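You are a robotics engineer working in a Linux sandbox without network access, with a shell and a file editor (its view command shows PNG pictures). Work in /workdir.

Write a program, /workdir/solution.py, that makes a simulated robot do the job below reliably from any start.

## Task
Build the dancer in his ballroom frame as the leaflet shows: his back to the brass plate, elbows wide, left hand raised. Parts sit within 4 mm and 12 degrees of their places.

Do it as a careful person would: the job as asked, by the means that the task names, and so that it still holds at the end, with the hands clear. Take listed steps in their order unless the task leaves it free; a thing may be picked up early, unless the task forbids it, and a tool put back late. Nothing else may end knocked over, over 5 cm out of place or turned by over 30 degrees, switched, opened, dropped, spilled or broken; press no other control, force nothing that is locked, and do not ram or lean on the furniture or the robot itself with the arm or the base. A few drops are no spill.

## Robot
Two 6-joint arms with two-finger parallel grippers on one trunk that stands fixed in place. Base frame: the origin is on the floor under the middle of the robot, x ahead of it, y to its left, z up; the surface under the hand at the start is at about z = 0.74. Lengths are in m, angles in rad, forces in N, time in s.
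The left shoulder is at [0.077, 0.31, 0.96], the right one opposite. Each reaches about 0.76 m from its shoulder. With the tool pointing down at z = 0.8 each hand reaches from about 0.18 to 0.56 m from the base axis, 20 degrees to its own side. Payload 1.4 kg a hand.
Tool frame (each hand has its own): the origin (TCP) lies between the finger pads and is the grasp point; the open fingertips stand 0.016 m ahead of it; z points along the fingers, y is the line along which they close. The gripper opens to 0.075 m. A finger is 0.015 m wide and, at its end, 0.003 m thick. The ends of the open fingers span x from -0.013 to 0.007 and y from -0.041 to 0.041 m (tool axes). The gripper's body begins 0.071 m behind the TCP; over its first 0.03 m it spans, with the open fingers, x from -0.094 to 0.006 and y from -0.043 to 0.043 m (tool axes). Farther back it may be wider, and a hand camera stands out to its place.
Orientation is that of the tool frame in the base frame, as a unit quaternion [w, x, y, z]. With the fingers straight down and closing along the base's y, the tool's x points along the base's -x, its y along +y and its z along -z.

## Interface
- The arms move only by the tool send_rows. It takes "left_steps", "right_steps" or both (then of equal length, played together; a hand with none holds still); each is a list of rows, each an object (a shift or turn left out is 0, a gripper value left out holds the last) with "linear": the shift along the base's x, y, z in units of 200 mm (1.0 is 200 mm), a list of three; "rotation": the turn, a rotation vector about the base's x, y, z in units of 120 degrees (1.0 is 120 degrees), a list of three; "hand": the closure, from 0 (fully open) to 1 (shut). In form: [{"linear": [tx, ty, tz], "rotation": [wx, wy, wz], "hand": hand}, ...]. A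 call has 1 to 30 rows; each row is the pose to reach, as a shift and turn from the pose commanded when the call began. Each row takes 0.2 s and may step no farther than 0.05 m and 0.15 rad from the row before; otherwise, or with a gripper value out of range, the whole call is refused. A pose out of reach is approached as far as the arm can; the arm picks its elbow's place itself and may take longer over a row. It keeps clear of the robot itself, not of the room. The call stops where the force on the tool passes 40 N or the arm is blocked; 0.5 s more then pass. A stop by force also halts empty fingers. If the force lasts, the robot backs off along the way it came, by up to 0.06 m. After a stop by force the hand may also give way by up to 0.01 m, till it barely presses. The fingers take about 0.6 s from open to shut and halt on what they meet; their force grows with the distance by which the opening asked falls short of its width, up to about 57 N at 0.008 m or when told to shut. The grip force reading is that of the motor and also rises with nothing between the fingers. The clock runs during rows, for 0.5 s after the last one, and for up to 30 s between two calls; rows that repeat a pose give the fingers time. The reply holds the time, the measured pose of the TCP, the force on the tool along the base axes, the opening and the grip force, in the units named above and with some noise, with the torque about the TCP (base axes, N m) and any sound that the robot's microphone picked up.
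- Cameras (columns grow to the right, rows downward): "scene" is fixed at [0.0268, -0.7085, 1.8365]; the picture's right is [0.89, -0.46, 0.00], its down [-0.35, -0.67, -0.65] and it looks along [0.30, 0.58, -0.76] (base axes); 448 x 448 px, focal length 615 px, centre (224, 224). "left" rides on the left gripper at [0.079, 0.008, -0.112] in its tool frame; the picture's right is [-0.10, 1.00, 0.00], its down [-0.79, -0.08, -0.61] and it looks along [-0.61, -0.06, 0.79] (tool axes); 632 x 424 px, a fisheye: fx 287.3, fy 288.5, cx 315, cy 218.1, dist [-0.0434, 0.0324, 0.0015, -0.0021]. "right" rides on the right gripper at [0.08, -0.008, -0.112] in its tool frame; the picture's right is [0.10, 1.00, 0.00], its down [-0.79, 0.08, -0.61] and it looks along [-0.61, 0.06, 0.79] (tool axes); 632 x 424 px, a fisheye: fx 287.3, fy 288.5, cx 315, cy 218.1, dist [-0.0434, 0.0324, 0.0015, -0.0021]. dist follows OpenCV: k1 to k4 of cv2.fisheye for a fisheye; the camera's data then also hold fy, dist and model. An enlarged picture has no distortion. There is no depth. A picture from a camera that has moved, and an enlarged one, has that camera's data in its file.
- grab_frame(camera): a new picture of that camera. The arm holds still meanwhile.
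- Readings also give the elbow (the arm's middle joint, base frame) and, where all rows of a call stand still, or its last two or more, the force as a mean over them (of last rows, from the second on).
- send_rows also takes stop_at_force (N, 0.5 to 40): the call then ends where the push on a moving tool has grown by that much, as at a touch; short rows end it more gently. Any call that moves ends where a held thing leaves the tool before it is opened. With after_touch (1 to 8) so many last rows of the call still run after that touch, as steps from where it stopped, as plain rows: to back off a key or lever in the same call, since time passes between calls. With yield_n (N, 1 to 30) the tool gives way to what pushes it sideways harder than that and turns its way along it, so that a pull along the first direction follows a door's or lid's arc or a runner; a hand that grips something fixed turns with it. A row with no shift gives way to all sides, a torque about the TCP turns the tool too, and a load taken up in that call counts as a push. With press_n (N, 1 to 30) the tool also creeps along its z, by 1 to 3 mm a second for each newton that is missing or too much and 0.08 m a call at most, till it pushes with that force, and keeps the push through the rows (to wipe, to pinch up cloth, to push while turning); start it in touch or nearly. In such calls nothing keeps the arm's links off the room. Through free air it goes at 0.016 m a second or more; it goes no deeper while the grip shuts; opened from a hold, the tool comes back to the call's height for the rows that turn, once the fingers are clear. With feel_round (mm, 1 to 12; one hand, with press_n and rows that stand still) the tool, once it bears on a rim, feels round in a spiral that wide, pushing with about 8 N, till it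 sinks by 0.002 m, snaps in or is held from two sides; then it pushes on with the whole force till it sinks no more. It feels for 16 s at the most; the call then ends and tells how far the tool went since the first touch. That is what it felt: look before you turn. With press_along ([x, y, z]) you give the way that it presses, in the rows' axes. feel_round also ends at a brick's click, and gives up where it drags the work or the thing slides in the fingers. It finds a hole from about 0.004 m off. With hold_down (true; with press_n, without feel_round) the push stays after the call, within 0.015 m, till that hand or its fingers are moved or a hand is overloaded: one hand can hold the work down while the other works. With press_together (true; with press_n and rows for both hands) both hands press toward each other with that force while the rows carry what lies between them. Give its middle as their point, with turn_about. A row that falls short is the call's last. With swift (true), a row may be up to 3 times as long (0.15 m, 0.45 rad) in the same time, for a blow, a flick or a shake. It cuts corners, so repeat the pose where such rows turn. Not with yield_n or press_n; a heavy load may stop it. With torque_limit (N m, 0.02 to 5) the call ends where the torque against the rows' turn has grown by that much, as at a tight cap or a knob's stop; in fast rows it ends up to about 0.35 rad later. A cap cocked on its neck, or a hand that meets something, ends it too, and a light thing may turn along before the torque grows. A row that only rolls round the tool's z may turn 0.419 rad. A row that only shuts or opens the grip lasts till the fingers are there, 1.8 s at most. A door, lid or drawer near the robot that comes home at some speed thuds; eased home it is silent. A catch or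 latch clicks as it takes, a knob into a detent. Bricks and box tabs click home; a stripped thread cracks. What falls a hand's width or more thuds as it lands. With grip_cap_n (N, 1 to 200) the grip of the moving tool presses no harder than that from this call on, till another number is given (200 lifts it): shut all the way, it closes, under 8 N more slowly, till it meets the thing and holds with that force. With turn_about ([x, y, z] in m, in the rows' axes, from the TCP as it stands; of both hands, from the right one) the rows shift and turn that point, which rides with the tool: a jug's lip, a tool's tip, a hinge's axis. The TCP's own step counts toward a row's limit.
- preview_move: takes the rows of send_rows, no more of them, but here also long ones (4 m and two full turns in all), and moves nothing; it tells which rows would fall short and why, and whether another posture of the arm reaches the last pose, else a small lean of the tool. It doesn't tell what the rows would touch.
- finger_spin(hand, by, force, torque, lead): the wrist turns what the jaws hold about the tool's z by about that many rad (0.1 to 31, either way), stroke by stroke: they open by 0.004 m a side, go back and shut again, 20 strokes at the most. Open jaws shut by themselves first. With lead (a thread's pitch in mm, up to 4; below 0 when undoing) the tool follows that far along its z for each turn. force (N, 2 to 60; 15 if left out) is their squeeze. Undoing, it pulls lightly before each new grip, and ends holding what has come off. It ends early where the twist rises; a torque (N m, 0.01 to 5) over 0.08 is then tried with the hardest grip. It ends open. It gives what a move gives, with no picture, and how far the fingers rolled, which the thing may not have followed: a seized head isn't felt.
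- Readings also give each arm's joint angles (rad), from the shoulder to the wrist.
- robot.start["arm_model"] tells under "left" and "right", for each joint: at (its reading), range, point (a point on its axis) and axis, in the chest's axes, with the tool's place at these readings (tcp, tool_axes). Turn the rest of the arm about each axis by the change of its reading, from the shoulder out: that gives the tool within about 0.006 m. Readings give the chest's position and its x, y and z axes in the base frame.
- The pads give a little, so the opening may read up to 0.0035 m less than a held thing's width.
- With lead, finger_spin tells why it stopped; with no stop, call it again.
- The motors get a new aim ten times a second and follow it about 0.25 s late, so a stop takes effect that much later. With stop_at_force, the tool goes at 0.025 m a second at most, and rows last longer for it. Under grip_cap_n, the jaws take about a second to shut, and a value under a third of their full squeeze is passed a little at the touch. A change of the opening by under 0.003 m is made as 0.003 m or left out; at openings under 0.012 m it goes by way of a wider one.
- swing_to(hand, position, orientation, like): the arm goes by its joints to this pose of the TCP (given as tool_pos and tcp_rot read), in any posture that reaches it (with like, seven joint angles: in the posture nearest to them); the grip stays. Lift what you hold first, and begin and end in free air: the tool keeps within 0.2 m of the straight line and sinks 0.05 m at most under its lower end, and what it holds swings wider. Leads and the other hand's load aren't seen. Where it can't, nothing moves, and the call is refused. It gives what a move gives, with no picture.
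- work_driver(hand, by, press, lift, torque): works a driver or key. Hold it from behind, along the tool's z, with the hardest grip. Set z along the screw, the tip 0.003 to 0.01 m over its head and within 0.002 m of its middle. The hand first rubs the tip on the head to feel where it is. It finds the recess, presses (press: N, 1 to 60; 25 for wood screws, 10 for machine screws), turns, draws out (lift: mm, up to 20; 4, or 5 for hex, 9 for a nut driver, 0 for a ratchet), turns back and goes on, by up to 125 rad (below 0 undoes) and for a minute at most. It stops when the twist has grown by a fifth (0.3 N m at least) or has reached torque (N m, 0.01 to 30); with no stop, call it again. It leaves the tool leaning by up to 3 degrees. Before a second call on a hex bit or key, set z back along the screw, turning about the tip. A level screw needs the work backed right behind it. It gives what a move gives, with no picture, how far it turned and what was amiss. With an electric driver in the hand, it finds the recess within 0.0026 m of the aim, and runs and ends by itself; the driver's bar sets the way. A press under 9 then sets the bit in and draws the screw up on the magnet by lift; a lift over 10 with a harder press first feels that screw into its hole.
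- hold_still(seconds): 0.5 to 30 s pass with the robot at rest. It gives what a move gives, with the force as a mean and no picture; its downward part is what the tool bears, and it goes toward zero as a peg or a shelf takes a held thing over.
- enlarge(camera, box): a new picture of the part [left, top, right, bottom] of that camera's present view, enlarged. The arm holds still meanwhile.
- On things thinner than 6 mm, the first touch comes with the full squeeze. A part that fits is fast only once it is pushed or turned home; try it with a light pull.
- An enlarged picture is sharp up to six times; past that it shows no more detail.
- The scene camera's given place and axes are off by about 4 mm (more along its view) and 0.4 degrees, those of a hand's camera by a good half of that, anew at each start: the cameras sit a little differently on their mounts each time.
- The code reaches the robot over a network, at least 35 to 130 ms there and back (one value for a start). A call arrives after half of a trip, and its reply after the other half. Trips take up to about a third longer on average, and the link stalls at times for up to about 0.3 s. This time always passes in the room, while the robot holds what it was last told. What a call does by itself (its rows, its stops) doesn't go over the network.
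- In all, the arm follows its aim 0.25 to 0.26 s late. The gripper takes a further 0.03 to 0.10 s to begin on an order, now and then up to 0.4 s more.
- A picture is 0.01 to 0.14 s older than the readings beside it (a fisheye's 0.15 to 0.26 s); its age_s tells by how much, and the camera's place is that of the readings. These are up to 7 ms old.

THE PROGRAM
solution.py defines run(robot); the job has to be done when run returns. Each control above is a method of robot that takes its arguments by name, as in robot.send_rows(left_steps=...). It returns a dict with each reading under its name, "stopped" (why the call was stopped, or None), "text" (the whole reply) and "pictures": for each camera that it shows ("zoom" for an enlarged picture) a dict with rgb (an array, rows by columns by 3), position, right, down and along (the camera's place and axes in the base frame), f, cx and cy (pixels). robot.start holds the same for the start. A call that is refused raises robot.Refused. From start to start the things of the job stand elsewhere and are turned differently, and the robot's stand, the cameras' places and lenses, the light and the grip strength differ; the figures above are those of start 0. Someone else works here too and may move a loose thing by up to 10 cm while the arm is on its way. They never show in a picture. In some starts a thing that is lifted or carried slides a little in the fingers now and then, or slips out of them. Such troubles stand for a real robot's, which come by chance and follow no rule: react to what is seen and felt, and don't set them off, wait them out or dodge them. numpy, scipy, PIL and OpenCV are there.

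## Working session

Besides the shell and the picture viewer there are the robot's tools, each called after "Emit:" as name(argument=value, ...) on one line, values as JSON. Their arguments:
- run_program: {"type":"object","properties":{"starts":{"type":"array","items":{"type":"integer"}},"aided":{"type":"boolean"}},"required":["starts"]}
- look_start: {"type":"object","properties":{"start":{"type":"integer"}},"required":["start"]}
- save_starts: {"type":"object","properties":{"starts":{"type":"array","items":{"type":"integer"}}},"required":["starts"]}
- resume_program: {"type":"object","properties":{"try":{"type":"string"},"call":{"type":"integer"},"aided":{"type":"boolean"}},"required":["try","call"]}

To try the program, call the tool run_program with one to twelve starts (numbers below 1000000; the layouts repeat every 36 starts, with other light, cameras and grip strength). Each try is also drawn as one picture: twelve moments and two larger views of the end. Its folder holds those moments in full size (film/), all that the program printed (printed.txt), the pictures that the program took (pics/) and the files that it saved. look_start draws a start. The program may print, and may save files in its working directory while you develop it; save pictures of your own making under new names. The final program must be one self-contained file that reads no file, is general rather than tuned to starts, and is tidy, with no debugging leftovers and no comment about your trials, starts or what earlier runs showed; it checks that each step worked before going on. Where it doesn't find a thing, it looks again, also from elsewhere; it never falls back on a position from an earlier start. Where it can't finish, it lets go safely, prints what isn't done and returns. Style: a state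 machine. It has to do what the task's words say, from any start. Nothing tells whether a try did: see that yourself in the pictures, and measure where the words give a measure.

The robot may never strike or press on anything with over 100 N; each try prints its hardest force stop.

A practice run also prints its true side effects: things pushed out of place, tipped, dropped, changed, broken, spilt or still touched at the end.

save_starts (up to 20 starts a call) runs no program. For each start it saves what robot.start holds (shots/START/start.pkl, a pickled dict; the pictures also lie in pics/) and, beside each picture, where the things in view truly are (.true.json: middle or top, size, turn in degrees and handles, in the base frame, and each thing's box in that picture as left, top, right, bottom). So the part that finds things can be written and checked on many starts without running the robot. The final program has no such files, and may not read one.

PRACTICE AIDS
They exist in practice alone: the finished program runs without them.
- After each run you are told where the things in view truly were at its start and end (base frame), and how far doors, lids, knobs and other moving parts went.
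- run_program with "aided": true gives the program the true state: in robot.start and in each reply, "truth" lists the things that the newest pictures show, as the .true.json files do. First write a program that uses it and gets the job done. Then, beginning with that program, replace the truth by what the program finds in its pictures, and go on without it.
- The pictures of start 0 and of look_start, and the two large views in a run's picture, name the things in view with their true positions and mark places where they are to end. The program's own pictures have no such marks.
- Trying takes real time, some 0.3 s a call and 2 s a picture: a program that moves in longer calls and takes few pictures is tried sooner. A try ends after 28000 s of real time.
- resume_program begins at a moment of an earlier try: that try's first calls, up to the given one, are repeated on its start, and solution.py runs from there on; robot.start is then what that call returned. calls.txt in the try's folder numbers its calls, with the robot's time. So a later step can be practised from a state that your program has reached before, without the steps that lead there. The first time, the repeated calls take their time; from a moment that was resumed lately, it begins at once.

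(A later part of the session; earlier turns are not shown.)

```bash
cd /workdir/dev; cat g_arm.py h_room.py dbg.py ed.py viz.py
```

```text
from f_space import *


# ---------------------------------------------------------------- one arm

class Setback(Exception):
    """A step didn't work. The job then looks again and plans anew."""


def tool_reading(reply, side):
    w, x, y, z = reply[side + '_tcp_rot']
    return pose(Rotation.from_quat([x, y, z, w]).as_matrix(), reply[side + '_tool_pos'])


class Arm:
    """Moves one arm, and keeps its readings, its camera and what it holds."""
    STICKING = np.array([3, 8, 7, 5, 5, 4]) * 1e-3    # how far a joint's command must lead before the joint moves
    NOTICE = np.array([0.5, 0.7, 0.7, 1.0, 1.2, 2.5]) * 1e-3    # smaller errors of a joint are left alone

    def __init__(self, robot, side, belief):
        self.robot, self.side, self.belief = robot, side, belief
        self.hand, self.mount = Hand(side), Estimate(np.eye(4))
        belief.restart(self.hand, np.diag(Hand.SPREAD ** 2))
        belief.restart(self.mount, np.diag(np.repeat([2 * MM, 0.003], 3) ** 2))
        self.jaws = {s: Node(np.eye(4)) for s in (1, -1)}
        self.held, self.shaken = None, False
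        self.note(robot.start)
        self.aim = self.read
        self.grey = np.array([4.8, 0.04, -0.04], np.float32)    # the table's colour in this camera
        self.lens = Picture(robot.start['pictures'][side])
        self.camera = inverse(self.read) @ self.lens.read

    @property
    def tool(self):
        return self.hand.T

    @property
    def fingers(self):
        return [(FINGERS[s], [self.hand, node]) for s, node in self.jaws.items()]

    @property
    def lead(self):
        """How far the commanded joints are ahead of the read ones."""
        return solve_joints(self.side, self.aim) - self.hand.q

    def note(self, reply):
        self.opening, self.force = reply[self.side + '_opening'], np.array(reply[self.side + '_ft_force'])
        for s, node in self.jaws.items():
            node.T = jaw(s, self.opening)
        self.note_pose(tool_reading(reply, self.side))

    def note_pose(self, read):
        self.read = read
        self.belief.moved(self.hand, solve_joints(self.side, read))

    def send(self, aims, opening=None, **options):
        """Plays commanded poses, one a row."""
        for part in np.array_split(aims, (len(aims) + 29) // 30):
            turns = turn_vector(part[:, :3, :3] @ self.aim[:3, :3].T) / (120 * DEG)
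            shifts = (part[:, :3, 3] - self.aim[:3, 3]) / 0.2
            grip = {} if opening is None else {'hand': float(np.clip(1 - opening / WIDEST, 0, 1))}
            rows = [dict(linear=shift.tolist(), rotation=rotation.tolist(), **grip) for shift, rotation in zip(shifts, turns)]
            try:
                reply = self.robot.send_rows(**{self.side + '_steps': rows}, **options)
            except self.robot.Refused as refusal:
                raise Setback(f'the {self.side} arm refused a move: {refusal}')
            self.note(reply)
            self.aim, self.shaken = part[-1], True
            if reply['stopped'] or gap(self.aim, self.read)[0] > 0.03:
                self.aim = self.read
                raise Setback(f'the {self.side} arm stopped short: {reply["stopped"]}')

    def rows_to(self, start, end, pace):
        """Poses along a straight line of the joints, which begins and ends gently."""
        fine = forward(self.side, np.linspace(start, end, 30))
        shifts, turns = gap(fine[1:], fine[:-1])
        rows = np.append(0, np.cumsum(np.maximum(shifts / 0.045, turns / 0.14) / pace + 1e-9))
        count = int(rows[-1]) + (3 if rows[-1] > 0.8 else 1)
        k = np.arange(count) + 0.5
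        steps = np.minimum(np.minimum(k, count - k) / 2, 1)
        share = np.interp(np.cumsum(steps) / steps.sum() * rows[-1], rows, np.linspace(0, 1, 30))
        return forward(self.side, start + share[:, None] * (end - start))

    def follow(self, route, pace=1.0, opening=None):
        """Goes through joint readings."""
        route = [solve_joints(self.side, self.aim)] + list(route)
        self.send(np.concatenate([self.rows_to(a, b, pace) for a, b in zip(route, route[1:])]), opening)

    def step(self, goal, most=3.0):
        """One short move to a true pose; each joint's command leads by what its friction takes.
        most: the largest lead, in multiples of that, and so the hardest push."""
        q = self.hand.joints(goal)
        way, lead = np.sign(q - self.hand.q), self.lead
        wanted = way * np.clip(way * lead, self.STICKING, most * self.STICKING)
        aim = forward(self.side, q + np.where(np.abs(q - self.hand.q) > self.NOTICE, wanted, lead + self.hand.q - q))
        shift, angle = gap(self.aim, aim)
        count = int(max(shift / 0.008, angle / 0.05)) + 1
        self.send(between(self.aim, aim, np.arange(1, count + 1) / count))

    def miss(self, goal, point=(0, 0, 0)):
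        """How far a point of the tool is from where it would be in the goal, with a share for the tilt."""
        return np.linalg.norm(apply(goal, point) - apply(self.tool, point)) + 0.02 * gap(goal, self.tool)[1]

    def glide(self, goal, stride=0.012, within=1.0 * MM, tries=4, point=(0, 0, 0)):
        """Goes straight to a true pose, correcting on the way; tells whether it got there."""
        start = self.tool
        shift, angle = gap(start, goal)
        count = int(max(shift, angle * 0.1) / stride) + 1
        for stop in between(start, goal, np.arange(1, count) / count) if count > 1 else ():
            self.step(stop)
        for _ in range(tries):
            if self.miss(goal, point) < within:
                break
            self.step(goal)
        return self.miss(goal, point) < within + 2 * MM

    def grip(self, opening, **options):
        self.send(self.aim[None], opening, **options)

    def picture(self, data):
        picture = Picture(data)
        self.note_pose(picture.read @ inverse(self.camera))
        picture.chain = [self.hand, Node(self.camera), self.mount]
        picture.blockers, picture.grey = self.fingers + [(RAILS, [self.hand])], self.grey
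        return picture

    def settle(self):
        """Waits till the camera, whose pictures come late, has been at rest."""
        if self.shaken:
            time.sleep(0.35)
        self.shaken = False

    def frame(self):
        self.settle()
        return self.picture(self.robot.grab_frame(camera=self.side)['pictures'][self.side])

    def zoom(self, point, width):
        """An enlarged picture that spans the width around a point of the room."""
        seen = apply(inverse(self.tool @ self.camera @ self.mount.T), point)
        rim = seen + ring(oval(width / 2, width / 2), 0) @ frame(seen, EX).T
        wanted = rim[:, :2] / rim[:, 2:].clip(0.2 * np.linalg.norm(seen))
        middle = self.lens.pixels(np.append((wanted.min(0) + wanted.max(0)) / 2, 1))
        for half in range(30, 200, 2):
            corners = np.clip(middle + square(half), 0, self.lens.size).astype(int)
            rays = self.lens.rays(corners)
            if np.ptp(rays[:, :2] / rays[:, 2:], axis=0).max() > np.ptp(wanted, axis=0).max() and np.ptp(corners, axis=0).min() > 30:
                break
        self.settle()
        reply = self.robot.enlarge(camera=self.side, box=corners[2].tolist() + corners[0].tolist())
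        return self.picture(reply['pictures']['zoom'])
from g_arm import *


# ---------------------------------------------------------------- the room: looking and getting about

def sphere(count):
    k = np.arange(count) + 0.5
    z, around = 1 - 2 * k / count, k * np.pi * (3 - 5 ** 0.5)
    return np.stack([np.sqrt(1 - z * z) * np.cos(around), np.sqrt(1 - z * z) * np.sin(around), z], 1)


BALL_SHAPES = [Shape(lathe(BLACK, [(-r, r * 0.4), (-r * 0.5, r * 0.9), (r * 0.5, r * 0.9), (r, r * 0.4)], count=8))
               for r in BALL_RADII / MM]
REST = {'left': np.array([0.7, -0.45, 0.2, 1.2, 0, 0]), 'right': np.array([-0.7, -0.45, 0.2, 1.2, 0, 0])}


class Room:
    """Both arms and everything that they know of."""

    def __init__(self, robot):
        self.robot, self.belief, self.random = robot, Belief(), np.random.default_rng(0)
        self.arms = [Arm(robot, side, self.belief) for side in ('left', 'right')]
        self.table = Estimate(pose(position=(0.4, 0.13, TABLE_HEIGHT)))
        self.belief.restart(self.table, np.diag(np.square([0.1, 0.1, 1e-4, 2e-4, 2e-4, 0.01])))
        self.mats = [self.add('mat', MAT, shifted(self.table.T, side * MAT_OFFSET * EY), (6 * MM, 1e-4, 2e-4, 0.025), self.table)
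                     for side in (1, -1)]
        self.stands = [Thing('stands', shape, np.eye(4), mat) for shape, mat in zip(STANDS, self.mats)]
        self.basket = Thing('basket', BASKET, np.eye(4), self.table)
        self.beam = Thing('beam', BEAM, np.eye(4))
        self.leaflet = self.plinth = None
        self.parts, self.unknown = [], []

    def other(self, arm):
        return self.arms[arm is self.arms[0]]

    @property
    def things(self):
        found = [thing for thing in (self.leaflet, self.plinth) if thing]
        return self.mats + self.stands + [self.basket, self.beam] + found + self.parts

    def mat_near(self, point):
        return self.mats[int(point[1] < self.table.T[1, 3])]

    def add(self, kind, shape, T, play, carrier=None):
        carrier = carrier or self.mat_near(T[:3, 3])
        thing = Thing(kind, shape, inverse(carrier.pose) @ T, carrier)
        self.belief.restart(thing, thing.scatter(*play))
        return thing

    # ------------------------------------------------------------ looking

    def other_arm(self, arm):
        """The shapes and chains that cover the other arm."""
        other = self.other(arm)
        centres = ball_centres(other.side, solve_joints(other.side, other.tool))
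        return other.fingers + [(PALM, [other.hand])] + [(s, [Node(pose(position=c))]) for s, c in zip(BALL_SHAPES, centres)]

    def snap(self, arm, point=None, width=None):
        picture = arm.frame() if point is None else arm.zoom(point, width)
        picture.blockers += [(shape, chain) for shape, chain in self.other_arm(arm) if picture.may_show(shape, chained(chain))]
        return picture

    def views(self, pictures, things):
        """For each picture, those of the things that it may show, and what else may hide them."""
        views = []
        for picture in pictures:
            near = [thing for thing in dict.fromkeys(self.things + things) if picture.may_show(thing.shape, thing.pose)]
            views.append((picture, [(t.shape, t.chain) for t in near if t in things],
                          [(t.shape, t.chain) for t in near if t not in things and t.kind != 'mat']))
        return views

    def observe(self, pictures, things, reach, count=160, least=0.25):
        """Fits things to pictures and learns from those whose contours are there. Gives each one's support,
        or None where too little of it is in view."""
        verdict = dict.fromkeys(things)
        while things:
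            fit = self.belief.propose(self.views(pictures, things), reach, count)
            for thing in things:
                share, points = fit.support(thing)
                verdict[thing] = share if points >= 12 else None
            absent = [thing for thing in things if verdict[thing] is not None and verdict[thing] < least]
            if not absent:
                self.belief.accept(fit)
                break
            fit.undo()
            things = [thing for thing in things if thing not in absent]
        return verdict

    def track(self, thing, pictures):
        """Learns from a loose thing in pictures, and follows it if it has shifted a little. False if it is gone."""
        for shift in (0, 0.01):
            self.belief.loosen(thing, thing.scatter(shift, 0, 0, 10 * shift))
            share = self.observe(pictures, [thing], 5 * MM + 2 * shift, least=0.45)[thing]
            print('   track',thing.kind,shift,share)
            if share is None or share >= 0.45:
                return True
        return False

    def replace(self, old, kind, shape, T):
        """Puts a large thing at a new pose, if there is one."""
        if T is None:
            return old
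        if old is None:
            return self.add(kind, shape, T, (4 * MM, 0.2 * MM, 0.001, 0.03), self.table)
        old.put(T, self.table)
        self.belief.restart(old, old.scatter(4 * MM, 0.2 * MM, 0.001, 0.03))
        return old

    def keep(self, picture, arm):
        """Fixes a picture to the table as it is now, for use after the arm has gone on."""
        if self.plinth:
            picture.blockers.append((PLINTH, self.plinth.chain))
        return picture.freeze(self.mats[self.arms.index(arm)])

    def fit_fingers(self, arm, picture):
        """Learns from the fingers in a picture how the camera sits on its mount."""
        blockers, picture.blockers = picture.blockers, picture.blockers[2:]
        fit = self.belief.propose([(picture, arm.fingers, [])], 3 * MM)
        self.belief.accept(fit) if fit.support()[0] > 0.3 else fit.undo()
        picture.blockers = blockers

    # ------------------------------------------------------------ getting about

    def space(self, arm=None, without=(), extra=()):
        """What an arm has to keep clear of; without an arm, the room alone."""
        hands = [a.hand for a in self.arms if arm is None or a is arm]
        obstacles = [(t.shape, t.pose) for t in self.things + self.unknown if t not in without and t.carrier not in hands]
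        mats = [mat.pose for mat in self.mats]
        if arm is None:
            return Space(obstacles + list(extra), mats)
        other = self.other(arm)
        obstacles += [(shape, chained(chain)) for shape, chain in other.fingers] + [(PALM, other.tool)]
        return Space(obstacles + list(extra), mats, ball_centres(other.side, solve_joints(other.side, other.tool)))

    def clearance(self, arm, space, tools):
        """How far the arm, as it is now and with what it holds, would keep from everything."""
        out = np.minimum(space.hand_clear(tools, arm.opening), space.arm_clear(arm.side, tools))
        return out if arm.held is None else np.minimum(out, space.clear(arm.held.shape, tools @ arm.held.T))

    def route(self, arm, goal, space):
        """Stops (joint readings) on a free way to a tool pose, or None."""
        ends, rest = np.stack([arm.tool, goal]), REST[arm.side]
        lifts = np.array([0.03, 0.06, 0.1, 0.16])[:, None]
        near = [shifted(np.repeat(T[None], 4, 0), lifts * way) for T in ends
                for way in (EZ, -T[:3, 2], unit(BASE[arm.side] + 0.3 * EZ - T[:3, 3]))]
        q = arm.hand.joints(np.concatenate([ends] + near))
        mixed = q[0] + self.random.random((40, 1)) * (q[1] - q[0])
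        mixed[:, 1:4] += self.random.random((40, 1)) * (rest[1:4] - mixed[:, 1:4])
        q = np.concatenate([q, mixed + self.random.normal(size=(40, 6)) * 0.15, [rest]])
        tools = arm.hand.true(q)
        clear = self.clearance(arm, space, tools)
        keep = (slack(q) > 0.03) & (clear > min(clear[:2].min() + 4 * MM, 18 * MM))
        keep[:2] = True
        q, tools = q[keep], tools[keep]
        shifts, turns = gap(tools[:, None], tools)
        costs = np.maximum(np.maximum(shifts / 0.045, turns / 0.14), np.abs(q[:, None] - q).max(-1) / 0.14) + 3
        checked = set()
        for _ in range(200):
            before = dijkstra(costs, indices=0, return_predecessors=True)[1]
            if before[1] < 0:
                return None
            path = [1]
            while path[0]:
                path.insert(0, before[path[0]])
            for a, b in zip(path, path[1:]):
                if (a, b) not in checked:
                    on_way = arm.hand.true(np.linspace(q[a], q[b], int(costs[a, b] * 4)))
                    shift, angle = gap(on_way[:, None], ends)
                    needed = np.minimum((clear[:2] - 2 * MM + 0.25 * (shift + 0.05 * angle)).min(1), 16 * MM)
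                    if (self.clearance(arm, space, on_way) < needed).any():
                        costs[a, b] = costs[b, a] = 0
                        break
                    checked.add((a, b))
            else:
                return q[path[1:]]
        return None

    def travel(self, arm, goal, make_way=True):
        """Takes an arm to a tool pose; the other arm makes way where it has to."""
        stops = self.route(arm, goal, self.space(arm))
        if stops is None and make_way:
            self.park(self.other(arm))
            stops = self.route(arm, goal, self.space(arm))
        if stops is None:
            raise Setback(f'no free way for the {arm.side} arm')
        arm.follow(stops, 1.0 if arm.held is None else 0.8)

    def park(self, arm):
        if np.abs(arm.hand.q - REST[arm.side]).max() > 0.1:
            self.travel(arm, arm.hand.true(REST[arm.side]), make_way=False)

    def viewpoints(self, arm, points, distance, dislike, space):
        """Tool poses, best first, from which the arm's camera sees the points.
        dislike: the cost of each direction from the points to the camera."""
        count, target = 6000, points.mean(0)
        ways = sphere(count * 2)[:int(count * 1.15)][self.random.permutation(int(count * 1.15))[:count]]
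        far, roll = self.random.uniform(0.9, 1.9, count), self.random.uniform(0, 2 * np.pi, count)
        up, aside = self.random.uniform(12, 30, count) * DEG, self.random.uniform(-20, 20, count) * DEG
        axes = frame(-ways, [0.3, 0.9, 0.1]) @ about(2, roll) @ about(1, aside) @ about(0, -up)
        tools = pose(axes, target + ways * (distance * far)[:, None]) @ inverse(arm.camera)
        q = arm.hand.joints(tools, rough=True)
        cost = dislike(ways) + 1.5 * np.abs(far - 1) + 0.3 * np.abs(q - arm.hand.q).max(1) + np.abs(up - 18 * DEG) + 0.5 * np.abs(aside)
        cost[(slack(q) < 0.06) | (tools[:, 2, 3] < TABLE_HEIGHT + 0.035)] = np.inf
        order = np.argsort(cost)[:min(400, np.isfinite(cost).sum())]
        covers = [(t.shape, t.pose) for t in self.things if t.kind != 'mat' and t.carrier is not arm.hand]
        covers += [(shape, chained(chain)) for shape, chain in self.other_arm(arm)]
        found = []
        for batch in np.array_split(order, 8):
            for k in batch[self.clearance(arm, space, tools[batch]) > 17 * MM] if len(batch) else ():
                eye = (tools[k] @ arm.camera)[:3, 3]
                own = [(shape, tools[k] @ chain[1].T) for shape, chain in arm.fingers]
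                found.append((cost[k] + 4 * hidden(points, eye, covers + own).mean(), k))
                if len(found) >= 25:
                    break
            if len(found) >= 25:
                break
        return [(cost, tools[k]) for cost, k in sorted(found)[:4]]

    def visit(self, arm, points, distance, dislike):
        """Takes an arm's camera to where it sees the points; tells whether there was such a place."""
        space = self.space(arm)
        for _, tool in self.viewpoints(arm, points, distance, dislike, space):
            stops = self.route(arm, tool, space)
            if stops is not None:
                arm.follow(stops)
                return True
        return False
"""dev harness: call counting, checkpoints"""
import pickle,io,time,os,sys,resource
import numpy as np
from b_shape import Shape
def registry():
    R={}
    for mod in list(sys.modules.values()):
        if getattr(mod,'__file__',None) and '/workdir/dev/' in mod.__file__ and os.path.basename(mod.__file__)[1]=='_':
            for k,v in vars(mod).items():
                if isinstance(v,Shape): R[k]=v
                elif isinstance(v,(list,dict)) and k.isupper():
                    for kk,vv in (v.items() if isinstance(v,dict) else enumerate(v)):
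                        if isinstance(vv,Shape): R[f'{k}/{kk}']=vv
    return R
class Spy:
    def __init__(s,robot,first=0):
        s.robot=robot;s.start=robot.start;s.Refused=robot.Refused;s.n=first;s.last=robot.start;s.t0=time.time();s.clock=0
    def __getattr__(s,name):
        f=getattr(s.robot,name)
        def call(**k):
            r=f(**k);s.n+=1;s.last=r;s.clock=r.get('clock',s.clock)
            if r.get('stopped') or 'short' in r.get('text',''): print('   !!',s.n,name,r.get('stopped'),[l for l in r['text'].split('\n') if 'short' in l])
            for l in r.get('text','').split('\n'):
                if 'sound' in l.lower() or 'heard' in l.lower(): print('   !!',s.n,l)
            return r
        return call
    def stamp(s): return f"[{s.n} t={s.clock:.0f} real={time.time()-s.t0:.0f} cpu={time.process_time():.0f} mem={resource.getrusage(0).ru_maxrss//1024}]"
def dump(obj,path):
    ids={id(v):k for k,v in registry().items()}
    class P(pickle.Pickler):
        def persistent_id(s,o):
            if isinstance(o,Spy): return 'ROBOT'
            if isinstance(o,Shape): return ids.get(id(o))
    with open(path,'wb') as f: P(f).dump(obj)
def load(path,robot=None):
    R=registry()
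    class U(pickle.Unpickler):
        def persistent_load(s,k): return robot if k=='ROBOT' else R[k]
    return U(open(path,'rb')).load()
def sub(f,*pairs):
    s=open('/workdir/dev/'+f).read()
    for a,b in pairs:
        assert s.count(a)==1,(f,a,s.count(a))
        s=s.replace(a,b)
    open('/workdir/dev/'+f,'w').write(s)
from c_vision import *
from sheet import sheet
import pickle,json
np.set_printoptions(precision=2,suppress=True,linewidth=170)
def draw(pic,things,blockers=(),zoom=1,count=260,crop=None,gain=None,tint=None):
    im=pic.rgb.astype(np.float32);im=(im*(gain or min(3,125/np.median(im.mean(2))))).clip(0,255).astype(np.uint8)
    off=np.zeros(2)
    if crop is not None:
        uv=pic.project(crop);c=(uv.min(0)+uv.max(0))/2;w=(uv.max(0)-uv.min(0)).max()*.62;off=c-w;zoom=640/(2*w)
        im=cv2.warpAffine(im,np.array([[zoom,0,-off[0]*zoom],[0,zoom,-off[1]*zoom]]),(640,640),flags=cv2.INTER_CUBIC)
    elif zoom!=1:
        im=cv2.warpAffine(im,np.array([[zoom,0,0],[0,zoom,0.]]),(int(im.shape[1]*zoom),int(im.shape[0]*zoom)),flags=cv2.INTER_CUBIC)
    im=np.ascontiguousarray(im)
    placed=[(s,chained(c)) for s,c in list(things)+list(blockers)]
    for k,(s,c) in enumerate(things):
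        t=Trace(pic,s,c,placed[:k]+placed[k+1:],0.001,count)
        if t.count:
            for u,w in zip((pic.project(apply(chained(c),t.found['points']))-off)*zoom,t.support()):
                cv2.circle(im,(int(u[0]*16),int(u[1]*16)),20,tint or ((0,255,255) if w>0.4 else (255,0,255)),-1,cv2.LINE_AA,4)
    return im
def truth(S):
    out={}
    for c in ('scene','left','right'):
        for t in json.load(open(f'/workdir/shots/{S}/pics/000_{c}.true.json'))['things']: out[(t['name'],tuple(t['centre']))]=t
    return list(out.values())
def plane_view(pic,T,size,px=900,grid=5):
    """the plane z=0 of pose T, resampled with a mm grid"""
    w,h=(size,size) if np.isscalar(size) else size;k=px/w
    x,y=np.meshgrid((np.arange(px)-px/2)/k,-(np.arange(int(h*k))-int(h*k)/2)/k)
    uv=pic.project(apply(T,np.stack([x,y,0*x],-1)*MM)).astype(np.float32)
    im=cv2.remap(pic.rgb,uv,None,cv2.INTER_CUBIC).astype(np.float32);im=(255*(im/np.percentile(im,99.5)).clip(0,1)**.75).astype(np.uint8)
    for gx in np.arange(-(w//2//grid)*grid,w/2,grid):
        for gy in np.arange(-(h//2//grid)*grid,h/2,grid):
            big=gx%(2*grid)==0 and gy%(2*grid)==0
            cv2.circle(im,(int(px/2+gx*k),int(h*k/2-gy*k)),3 if gx==0==gy else 2 if big else 1,(255,255,0) if big else (0,255,255),-1)
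    return im
```

```bash
cd /workdir/dev; cat i_match.py j_find.py
```

```text
from h_room import *


# ---------------------------------------------------------------- finding shapes in pictures

def scan(pictures, poses, points, paints, weights):
    """How well probe points show their paints in each pose; a negative weight asks for another paint."""
    probes, score = apply(poses, points), np.zeros(len(poses))
    for picture in pictures:
        pixels = picture.project(probes)
        match = looks_like(picture.sample(pixels, 1), paints) - 0.4
        score += (match * picture.open_at(pixels)) @ weights
    return score


def flat_poses(base, xs, ys, yaws=(0,)):
    x, y, yaw = grid(xs, ys, yaws)
    return base @ pose(about(2, yaw), np.stack([x, y, 0 * x], 1))


def flat(T):
    """The nearest pose that stands level on the table."""
    return pose(about(2, np.arctan2(T[1, 0], T[0, 0])), [T[0, 3], T[1, 3], TABLE_HEIGHT])


def sharp_edges(values, floor):
    """How surely each pixel lies on a sharp edge, and twice the angle of that edge's normal."""
    gx, gy = (cv2.Sobel(values, -1, *order, scale=0.25) * np.float32([1, 1.3, 1.3]) for order in ((1, 0), (0, 1)))
    cosine, sine = (cv2.GaussianBlur(product.sum(-1), (0, 0), 0.9) for product in (gx * gx - gy * gy, 2 * gx * gy))
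    strength = np.sqrt(np.hypot(cosine, sine))
    sharp = np.square((strength - 0.6 * cv2.blur(strength, (9, 9)) - 0.4 * cv2.erode(strength, np.ones((7, 7)))).clip(0))
    return sharp / (sharp + (floor + np.percentile(strength, 30)) ** 2), np.arctan2(sine, cosine)


PART_PAINTS = np.array([GREY, BLACK, WHITE, WOOD, RED])
WAYS = sphere(150)
CELLS, BINS, EDGE_POINTS, FACE_POINTS = 14, 8, 56, 24


def evidence(pictures, points):
    """For each paint of the parts, how much the pictures tell of an unknown thing at the points."""
    total, count = np.zeros((len(points), len(PART_PAINTS))), np.full(len(points), 0.6)
    for picture in pictures:
        pixels = picture.project(points)
        seen = np.flatnonzero(picture.open_at(pixels))
        if len(seen):
            level = int(picture.fisheye is None)
            values = picture.levels()[level] - picture.grey
            free = cv2.resize(picture.bare.astype(np.uint8), values.shape[1::-1], interpolation=cv2.INTER_NEAREST)
            distance = cv2.distanceTransform((sharp_edges(values, 0.022)[0] * free < 0.5).astype(np.uint8), cv2.DIST_L2, 3)
            column, row = (pixels[seen] / 2 ** level).astype(int).T
            scale = picture.scale(apply(inverse(picture.pose), points[seen]))
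            weight = (scale / 2000).clip(0.2, 1)
            near = np.exp(-(distance[row, column].clip(max=1000) * 2 ** level / scale / (7 * MM)) ** 2)
            total[seen] += looks_like(values[row, column, None], PART_PAINTS) * (near * weight)[:, None]
            count[seen] += weight
    return total / count[:, None]


def even(count, wanted):
    return np.linspace(0, max(count - 1, 0), wanted).round().astype(int)


@functools.cache
def sketches(shape):
    """From each of the ways: points of the contour and of the faces, the contour's normals, the faces' paints, weights."""
    skin, normals, paints = shape.skin(shape.radius / 8)
    found = []
    for way in WAYS:
        eye = shape.middle + 0.35 * way
        contour = shape.contour(eye, shape.radius / CELLS)
        facing = np.flatnonzero((normals @ way > 0.4) & ~shape.hides(skin, eye) & (paints <= RED))
        facing = facing if len(facing) else np.flatnonzero(paints <= RED)
        edge, face = even(len(contour['points']), EDGE_POINTS), facing[even(len(facing), FACE_POINTS)]
        weights = np.where(contour['kinds'][edge] == CREASE, 0.5, 1) * len(contour['points']) / EDGE_POINTS
        found.append((np.concatenate([contour['points'][edge], skin[face]]) - shape.middle, contour['across'][edge],
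                      paints[face], np.append(weights, np.full(FACE_POINTS, 0.5 * weights.sum() / FACE_POINTS))))
    return [np.array(column, np.float32) for column in zip(*found)]


@functools.cache
def rests(shape):
    """The directions (own axes) that can point up when the shape lies on a table, and how steady it is then."""
    cloud = np.random.default_rng(0).uniform(-1, 1, (6000, 3)) * shape.half + shape.middle
    centre = cloud[shape.depth(cloud) < 0].mean(0)
    hull, ups = ConvexHull(shape.hull), sphere(3000)
    ups = np.concatenate([-hull.equations[:, :3], ups])
    heights = -((shape.hull - centre) @ ups.T).min(0)
    found = []
    for k in np.argsort(heights[:len(hull.equations)]):
        angles = np.arccos((ups @ ups[k]).clip(-1, 1))
        if heights[k] <= heights[angles < 6 * DEG].min() + 0.1 * MM and all(ups[k] @ up < np.cos(12 * DEG) for up in found):
            found.append(ups[k])
    return np.array(found)


@functools.cache
def attitudes(shape):
    """Rotations that cover all the ways in which a shape may lie, and a bonus for the steady ones."""
    steady, others = rests(shape), sphere(130)
    ups = np.concatenate([steady, others[(others @ steady.T).max(1) < np.cos(9 * DEG)]])
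    level = np.swapaxes(frame(ups, [0.8, 0.5, 0.33]), 1, 2)
    rotations = about(2, np.arange(28) * 2 * np.pi / 28) @ level[:, None]
    return rotations.reshape(-1, 3, 3).astype(np.float32), np.repeat(np.arange(len(ups)) < len(steady), 28)


def patch(picture, centre, axes, cell, half):
    """Maps of edges by direction and of paints, across the view around a point. They are positive where they agree."""
    steps = (np.arange(4 * half + 2) - 2 * half - 0.5) * cell / 2
    pixels = picture.project(centre + steps[None, :, None] * axes[:, 0] + steps[:, None, None] * axes[:, 1])
    stride = np.linalg.norm(pixels[2 * half, 2 * half] - pixels[2 * half, 2 * half + 1])
    values = picture.sample(pixels, int(np.clip(np.log2(stride) + 0.3, 0, 4)))
    worth, angle = sharp_edges(values, 0.012 * min(stride, 1) ** 0.5)
    edges = worth[..., None] * (0.5 + 0.5 * np.cos(angle[..., None] - np.arange(BINS, dtype=np.float32) * 2 * np.pi / BINS)) ** 3
    edges = cv2.GaussianBlur(cv2.dilate(edges, np.ones((3, 3))), (0, 0), 1.3)
    maps = np.dstack([edges * 1.3 - 0.35, looks_like(values[:, :, None], PART_PAINTS) - 0.55]) * picture.open_at(pixels)[..., None]
    return cv2.resize(maps.astype(np.float32), (2 * half + 1, 2 * half + 1), interpolation=cv2.INTER_AREA)


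def guesses(shape, pictures, spot, space, lifts, count):
    """The best rough poses, with their scores, of a shape that lies near a spot."""
    rotations, steady = attitudes(shape)
    points, across, paints, weights = sketches(shape)
    cell = shape.radius / CELLS
    low = -(rotations[:, 2] @ (shape.hull - shape.middle).T).min(1)
    floor = np.append(spot[:2], space.ground(spot + square(0.4 * shape.radius) @ np.eye(2, 3)).min())
    centre = floor + np.median(low) * EZ
    reach = np.arange(-6, 6.1, 1.2) * cell
    offsets = np.stack(grid(reach, reach, lifts), 1)
    total = np.zeros((len(rotations), len(offsets)), np.float32)
    for picture in pictures:
        way = unit(picture.pose[:3, 3] - centre)
        axes = frame(-way, [0.3, 0.9, 0.1]).astype(np.float32)
        k = ((way @ rotations) @ WAYS.T).argmax(1)
        flat = np.swapaxes(rotations, 1, 2) @ axes[:, :2]
        cells = np.rint((points[k] @ flat + ((low - np.median(low))[:, None] * axes[2, :2])[:, None]) / cell).astype(np.int32)
        normals = across[k] @ flat
        bins = np.rint(np.arctan2(normals[..., 1], normals[..., 0]) * BINS / np.pi).astype(np.int32) % BINS
        shifts, which = np.unique(np.rint(offsets @ axes[:, :2] / cell).astype(int), axis=0, return_inverse=True)
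        inner = int(np.abs(cells).max())
        side, half = 2 * inner + 1, inner + int(np.abs(shifts).max())
        maps = patch(picture, centre, axes, cell, half)
        windows = np.stack([maps[y:y + side, x:x + side].ravel() for x, y in shifts + half - inner], 1)
        index = ((cells[..., 1] + inner) * side + cells[..., 0] + inner) * maps.shape[2] \
            + np.hstack([bins, BINS + paints[k].astype(np.int32)])
        templates = csr_matrix((weights[k].ravel(), index.ravel(), np.arange(len(k) + 1) * index.shape[1]), (len(k), len(windows)))
        total += (templates @ windows)[:, which.ravel()]
    best = total.argmax(1)
    scores = total[np.arange(len(best)), best] * (1 + 0.08 * steady) * cell / MM / len(pictures)
    poses = pose(rotations, floor + offsets[best] + low[:, None] * EZ) @ pose(position=-shape.middle)
    found = []
    for _ in range(count):
        k = scores.argmax()
        found.append((scores[k], poses[k]))
        scores[gap(poses, poses[k])[1] < 35 * DEG] = -np.inf
    return found


class Match:
    """A shape fitted to pictures from a rough pose. Its score (mm) is the length of contour that they bear out."""

    def __init__(self, shape, T, pictures, blockers, space, play=1.0):
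        self.shape, self.pictures, self.blockers = shape, pictures, blockers
        centred = Node(T @ pose(position=shape.middle), np.array([0.2 * shape.radius, 0.25]) * play)
        chain = [centred, Node(pose(position=-shape.middle))]
        views = [(picture, [(shape, chain)], blockers) for picture in pictures]
        fit = Fit(views, ladder(max(0.2 * shape.radius * play, 2 * MM)), 110)
        self.T = chained(chain)
        self.judge(fit, space)
        fit.undo()

    def judge(self, fit, space):
        shape, shown = self.shape, [trace for trace in fit.traces if trace.count > 8]
        self.score = self.share = 0.0
        if shown:
            supports = np.concatenate([trace.support() for trace in shown])
            weights = np.concatenate([np.where(t.found['kinds'] == CREASE, 0.5, 1) * t.spacing / MM for t in shown])
            self.share = float(supports @ weights / weights.sum())
            self.paint = np.mean([self.painted(trace.picture) for trace in shown])
            self.hover = min(space.above(shape, self.T), max(space.apart(shape, self.T[None])[0], 0))
            self.score = (self.share - 0.3 + 0.4 * (self.paint - 0.7) - 25 * max(abs(self.hover) - 3 * MM, 0)) \
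                * weights.sum() / len(self.pictures)

    def painted(self, picture):
        """How well the faces show their paints."""
        points, normals, paints = self.shape.skin(self.shape.radius / 8)
        eye = apply(inverse(self.T), picture.pose[:3, 3])
        facing = (np.sum(normals * unit(eye - points), 1) > 0.4) & ~self.shape.hides(points, eye)
        pixels = picture.project(apply(self.T, points[facing]))
        seen = picture.open_at(pixels)
        return looks_like(picture.sample(pixels[seen][None])[0], paints[facing][seen], (1.3, 1.2, 1.2)).mean() if seen.any() else 0.7
from i_match import *


# ---------------------------------------------------------------- finding the things of the job

KIT = ['shoe', 'shoe', 'shin', 'shin', 'thigh', 'thigh', 'pelvis', 'waist ring', 'waist ring', 'chest', 'left scapula',
       'right scapula', 'upper arm', 'upper arm', 'raised forearm', 'level forearm', 'raised hand', 'level hand', 'neck ring', 'head']
UNKNOWN = [Shape(block(GREY, (-220, 300), (-520, 520), (100, 110))), Shape(block(GREY, (-200, 200), (-200, 200), (110, 170))),
           Shape(Piece([ring([(140, 0), (300, 0), (450, 265), (290, 265)], y, axis=1) for y in (-520, -10)], PAPER))]
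PLAY = (1.5 * MM, 1.5 * MM, 0.05, 0.05)


def variants(kind):
    """Moves, in a part's own axes, after which it looks much the same."""
    shape = SHAPES[kind]
    yaws, flips = {'shin': ((0, 30, 60), 1), 'thigh': ((0, 30, 60), 1), 'neck ring': ((0, 30, 60), 1),
                   'pelvis': ((0,), 0), 'waist ring': ((0,), 0), 'left scapula': ((0,), 0), 'right scapula': ((0,), 0),
                   'chest': ((0, 180), 0), 'raised hand': ((0, 180), 0)}.get(kind, ((0, 180), 1))
    return [pose(about(2, yaw * DEG) @ about(0, flip * np.pi), shape.middle) @ pose(position=-shape.middle)
            for flip in range(flips + 1) for yaw in yaws]


class Finder:
    """Finds the table, the plinth, the leaflet and the parts."""

    def __init__(self, room):
        self.room = room
        self.greys = {arm: [] for arm in room.arms}

    def explain(self, pictures, without=()):
        """Masks what is known already."""
        room, space = self.room, self.room.space()
        for picture in pictures:
            things = [(t.shape, t.pose) for t in room.things
                      if t.kind != 'mat' and t not in without and picture.may_show(t.shape, t.pose)]
            points = picture.explain(things, TABLE_HEIGHT + MAT_HEIGHT / 2)
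            local = apply(inverse(room.table.T), points)[..., :2]
            on_table = ((local > TABLE_LOW + 0.01) & (local < TABLE_HIGH - 0.01)).all(-1)
            margin = 4 if picture.fisheye is None else 1
            picture.bare = ndimage.binary_erosion(picture.open, iterations=margin, border_value=1) \
                & on_table & (np.abs(space.off_mats(points)) > 8 * MM)

    def best_of(self, kind, shape, pictures, poses, reach):
        """Fits a large thing from several rough poses; gives the best fit's support and pose."""
        blockers = [(t.shape, t.chain) for t in self.room.things if t.kind not in ('mat', kind)]
        found = []
        for T in poses:
            node = Node(T, [0.02, 0.02, 0.002, 0.004, 0.004, 0.15])
            fit = Fit([(picture, [(shape, [node])], blockers) for picture in pictures if picture.may_show(shape, T)], ladder(reach))
            share, count = fit.support()
            found.append((share * min(count / 100, 1), flat(node.T)))
            fit.undo()
        return max(found, key=lambda item: item[0])

    def find_table(self, pictures):
        """Places the table by its green mats; tells whether they were there."""
        room = self.room
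        poses = flat_poses(pose(position=TABLE_HEIGHT * EZ), np.arange(0.22, 0.6, 0.008), np.arange(-0.06, 0.32, 0.008))
        points = np.concatenate([apply(mat.T, MAT.skin(0.02)[0][::3]) for mat in room.mats])
        for picture in pictures:
            picture.explain([(BEAM, np.eye(4))], TABLE_HEIGHT)
        room.table.T = poses[scan(pictures, poses, points, GREEN, np.ones(len(points))).argmax()]
        room.observe(pictures, room.mats, 0.035)
        return any((share or 0) > 0.3 for share in room.observe(pictures, room.mats, 0.006).values())

    def learn_grey(self, arm, picture):
        """Learns the table's colour in the arm's camera from a whole picture."""
        self.explain([picture])
        points = flat_poses(self.room.table.T, np.arange(-0.18, 0.18, 0.01), np.arange(-0.55, 0.55, 0.01))[:, :3, 3]
        pixels = picture.project(points[self.room.space().off_mats(points) > 0.015])
        pixels = pixels[picture.open_at(pixels)]
        if len(pixels) > 50:
            self.greys[arm].append(picture.sample(pixels[None], 1)[0] + arm.grey)
            arm.grey[:] = np.median(np.concatenate(self.greys[arm]), 0)

    def find_plinth(self, pictures):
        """The plinth's pose, from its brown top and its brass plate, or None."""
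        self.explain(pictures, [self.room.plinth])
        x, y = grid(np.linspace(-96, 96, 13), np.linspace(-78, 78, 11))
        plate = np.linspace(-45, 45, 8)
        points = np.stack([np.append(x, plate), np.append(y, 0 * plate - 49), np.full(len(x) + 8, 16)], 1) * MM
        inside = (np.abs(x) < 70) & (np.abs(y) < 55)
        outside = (np.abs(x) > 90) | (np.abs(y) > 70)
        paints, weights = np.repeat([BROWN, BRASS], [len(x), 8]), np.append(inside - 0.7 * outside, np.full(8, 4))
        poses = flat_poses(self.room.table.T, np.arange(-0.17, 0.2, 0.015), np.arange(-0.17, 0.18, 0.015))
        core = np.linalg.norm(points[:, :2], axis=1) < 0.06
        start = poses[scan(pictures, poses, points[core], BROWN, np.ones(core.sum())).argmax()]
        near = np.arange(-0.04, 0.041, 0.01)
        poses = flat_poses(start, near, near, np.arange(40) * 9 * DEG)
        share, T = self.best_of('plinth', PLINTH, pictures, poses[np.argsort(-scan(pictures, poses, points, paints, weights))[:3]], 0.015)
        plate_seen = scan(pictures, T[None], points[-8:], BRASS, np.ones(8))[0]
        print('   find plinth',share,plate_seen)
        return T if share > 0.4 and plate_seen > 1 else None

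    def find_leaflet(self, pictures):
        """The leaflet's pose, from the white rim of its board, or None."""
        self.explain(pictures, [self.room.leaflet])
        up, across = np.linspace(8, 290, 12), np.linspace(-200, 200, 16)
        rims = [(np.concatenate([up, up, 0 * across + inset]), np.concatenate([0 * up + 212 - inset, 0 * up - 212 + inset, across]))
                for inset in (8, -12)]
        along, y = np.concatenate(rims, 1)
        points = np.stack([along * 0.5, y, along * 0.866], 1) * MM
        poses = flat_poses(self.room.table.T, np.arange(0.14, 0.35, 0.01), np.arange(-0.34, -0.18, 0.01), np.arange(-18, 19, 3) * DEG)
        scores = scan(pictures, poses, points, PAPER, np.repeat([1, -0.6], len(y) // 2))
        share, T = self.best_of('leaflet', LEAFLET, pictures, poses[np.argsort(-scores)[:4]], 0.02)
        print('   find leaflet',share)
        return T if share > 0.35 else None

    def sweep(self, arm, low, high, sides=3):
        """Enlarged and whole pictures that show the table between two corners (table axes) from several sides."""
        room = self.room
        cells = flat_poses(room.table.T, *[np.arange(a, b + 0.01, 0.04) for a, b in zip(low, high)])[:, :3, 3] + 0.02 * EZ
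        cells = cells[cells[:, 0] > 0.172]
        near = np.linalg.norm(cells[:, None] - cells, axis=-1) < 0.1
        need, seen, pictures = np.full(len(cells), sides), [np.zeros_like(cells)], []
        for _ in range(5 * sides):
            for thing in filter(None, [room.basket, room.leaflet, room.plinth]):
                need[thing.shape.depth(apply(inverse(thing.pose), cells - 0.018 * EZ)) < 5 * MM] = 0
            wants = near @ need.clip(0) ** 2 * (need > 0)
            if not wants.any() or (pictures and wants.max() < 3):
                break
            k = wants.argmax()
            wanted, before = near[k] & (need > 0), need.copy()
            earlier = np.array(seen)[:, k]
            if room.visit(arm, cells[wanted], 0.34, lambda ways: 3 * (0.85 - ways[:, 2]).clip(0) + crowding(ways, earlier, 0.5)):
                pictures.append(self.take_stock(arm, pictures))
                frame = pictures[-1]
                rays = frame.pose[:3, 3] - cells
                ways = unit(rays)
                good = frame.open_at(frame.project(cells)) & (ways[:, 2] > 0.6) & (np.linalg.norm(rays, axis=1) < 0.55) \
                    & (ways @ frame.pose[:3, 2] < -0.72) & (np.sum(np.array(seen) * ways, -1).max(0) < np.cos(0.25))
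                while (counts := (near & good & (need > 0)).sum(1) * (1 + 0.5 * wanted)).max() > 3:
                    group = near[counts.argmax()] & good & (need > 0)
                    pictures.append(room.keep(room.snap(arm, (cells[group].min(0) + cells[group].max(0)) / 2, 0.24), arm))
                    shown = good & pictures[-1].contains(pictures[-1].project(cells), 40)
                    seen.append(ways * shown[:, None])
                    need, good = need - shown, good & ~shown & ~group
            if (need == before)[wanted].mean() > 0.5:
                need -= wanted & (need == before)
        return pictures

    def take_stock(self, arm, earlier):
        """Takes a whole picture, which also tells of the hand, the plinth and the leaflet."""
        room = self.room
        picture = room.snap(arm)
        self.learn_grey(arm, picture)
        room.observe([picture], room.mats + room.stands, 0.012)
        room.fit_fingers(arm, picture)
        if room.plinth is None or not room.track(room.plinth, [picture]):
            T = self.find_plinth([picture])
            room.plinth = room.replace(room.plinth, 'plinth', PLINTH, T)
            if room.plinth:
                room.track(room.plinth, [picture])
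        frames = [p for p in earlier if p.fisheye is not None][-2:] + [picture]
        if room.leaflet is None or not room.track(room.leaflet, [picture]):
            room.leaflet = room.replace(room.leaflet, 'leaflet', LEAFLET, self.find_leaflet(frames)) 
        self.explain([picture])
        return room.keep(picture, arm)

    def survey(self):
        """Finds everything; gives the kinds of the parts that it didn't find."""
        room = self.room
        pictures = [arm.picture(room.robot.start['pictures'][arm.side]) for arm in room.arms]
        for arm, picture in zip(room.arms, pictures):
            room.fit_fingers(arm, picture)
        self.find_table(pictures)
        room.unknown = [Thing('unknown', shape, np.eye(4), room.table) for shape in UNKNOWN]
        self.store = []
        for arm, side in zip(room.arms, (1, -1)):
            room.park(room.other(arm))
            self.store.append(self.sweep(arm, (-0.17, min(side * 0.03, side * 0.47)), (0.23, max(side * 0.03, side * 0.47))))

    def spots(self, pictures, kinds, low, high, attempt):
        """For each kind, the places between two corners (table axes) where such a part is likeliest."""
        room, cell = self.room, 3 * MM
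        axes = [np.arange(a, b, cell) for a, b in zip(low, high)]
        ground = flat_poses(room.table.T, *axes)[:, :3, 3]
        ground[:, 2] = room.space().ground(ground, 0)
        levels = np.array([6, 16, 32, 55]) * MM
        volume = evidence(pictures, (ground + levels[:, None, None] * EZ).reshape(-1, 3)).reshape(4, len(axes[0]), len(axes[1]), -1)
        volume[:, ground[:, 0].reshape(volume.shape[1:3]) < 0.16] = 0
        found = {}
        for kind in dict.fromkeys(kinds):
            shape = SHAPES[kind]
            own = np.isin(PART_PAINTS, [piece.colour for piece in shape.pieces if piece.radius > 0.3 * shape.radius])
            layers = volume[..., own].sum(-1)
            plan = ndimage.gaussian_filter(layers[:2].sum(0) + 0.7 * layers[2:].sum(0), shape.radius / 4 / cell)
            peaks = np.flatnonzero((plan == ndimage.maximum_filter(plan, int(shape.radius / cell / 2) * 2 + 1)) & (plan > 0.12))
            rivals = sum(SHAPES[other].pieces[0].colour == shape.pieces[0].colour for other in kinds)
            found[kind] = ground[peaks[np.argsort(-plan.ravel()[peaks])[:rivals + 3 + 2 * attempt]]]
        return found

    def clearest(self, pictures, spot, radius, count=4):
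        """The pictures that show a place best, from differing sides."""
        points = spot + np.concatenate([ring(oval(radius, radius, count=8), z) for z in (0.004, radius)]) * [0.7, 0.7, 1]
        ways = unit(np.array([picture.pose[:3, 3] for picture in pictures]) - spot)
        worth = np.array([picture.open_at(picture.project(points)).mean() ** 2
                          * min(picture.scale(apply(inverse(picture.pose), spot)) / 2000, 1) for picture in pictures])
        chosen = []
        while len(chosen) < count and worth.max() > 0.08:
            k = worth.argmax()
            chosen.append(pictures[k])
            worth *= (np.arccos((ways @ ways[k]).clip(-1, 1)) / 0.3).clip(0.1, 1)
            worth[k] = 0
        return chosen

    def search(self, pictures, kinds, low, high):
        """Looks for parts of these kinds between two corners; adds those that it finds to the room, and gives them."""
        room, kinds, found = self.room, list(kinds), []
        for attempt in range(4):
            self.explain(pictures)
            space = room.space()
            blockers = [(t.shape, t.chain) for t in room.things if t.kind != 'mat']
            matches = []
            for kind, spots in self.spots(pictures, kinds, low, high, attempt).items():
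                shape, rough = SHAPES[kind], []
                for spot in spots:
                    chosen = self.clearest(pictures, spot, shape.radius)
                    lifts = np.arange(0, 9 if attempt < 2 else 50, 4) * MM
                    rough += [(*guess, chosen) for guess in guesses(shape, chosen, spot, space, lifts, 4)] if chosen else []
                rough.sort(key=lambda guess: -guess[0])
                matches += [(kind, Match(shape, T, chosen, blockers, space)) for _, T, chosen in rough[:(6 + 3 * attempt) * kinds.count(kind)]]
            new = []
            for kind, match in sorted(matches, key=lambda item: -item[1].score):
                if kind in kinds and match.share > 0.64 - 0.06 * attempt and match.score > 0 and not any(overlap(match.shape, match.T, t) for t in new):
                    match = self.polish(kind, match, space)
                    new.append(room.add(kind, match.shape, match.T, PLAY))
                    new[-1].match = match
                    kinds.remove(kind)
            room.parts += new
            found += new
            if not kinds:
                break
        return found

    def polish(self, kind, match, space):
        """Tries the poses that look much like a match."""
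        tried = [Match(match.shape, match.T @ move, match.pictures, match.blockers, space, 0.6) for move in variants(kind)]
        return max(tried + [match], key=lambda m: m.score)


def crowding(ways, earlier, width):
    """A cost for directions of view that lie near earlier ones."""
    return 2 * (1 - np.arccos((ways @ np.reshape(earlier, (-1, 3)).T).clip(-1, 1)) / width).clip(0).sum(1)


def overlap(shape, T, thing):
    """Whether a shape in a pose takes up the room of a thing."""
    points = apply(inverse(thing.pose) @ T, shape.skin(shape.radius / 8)[0])
    back = apply(inverse(T) @ thing.pose, thing.shape.skin(thing.shape.radius / 8)[0])
    return max((thing.shape.distance(points) < 1 * MM).mean(), (shape.distance(back) < 1 * MM).mean()) > 0.08
```

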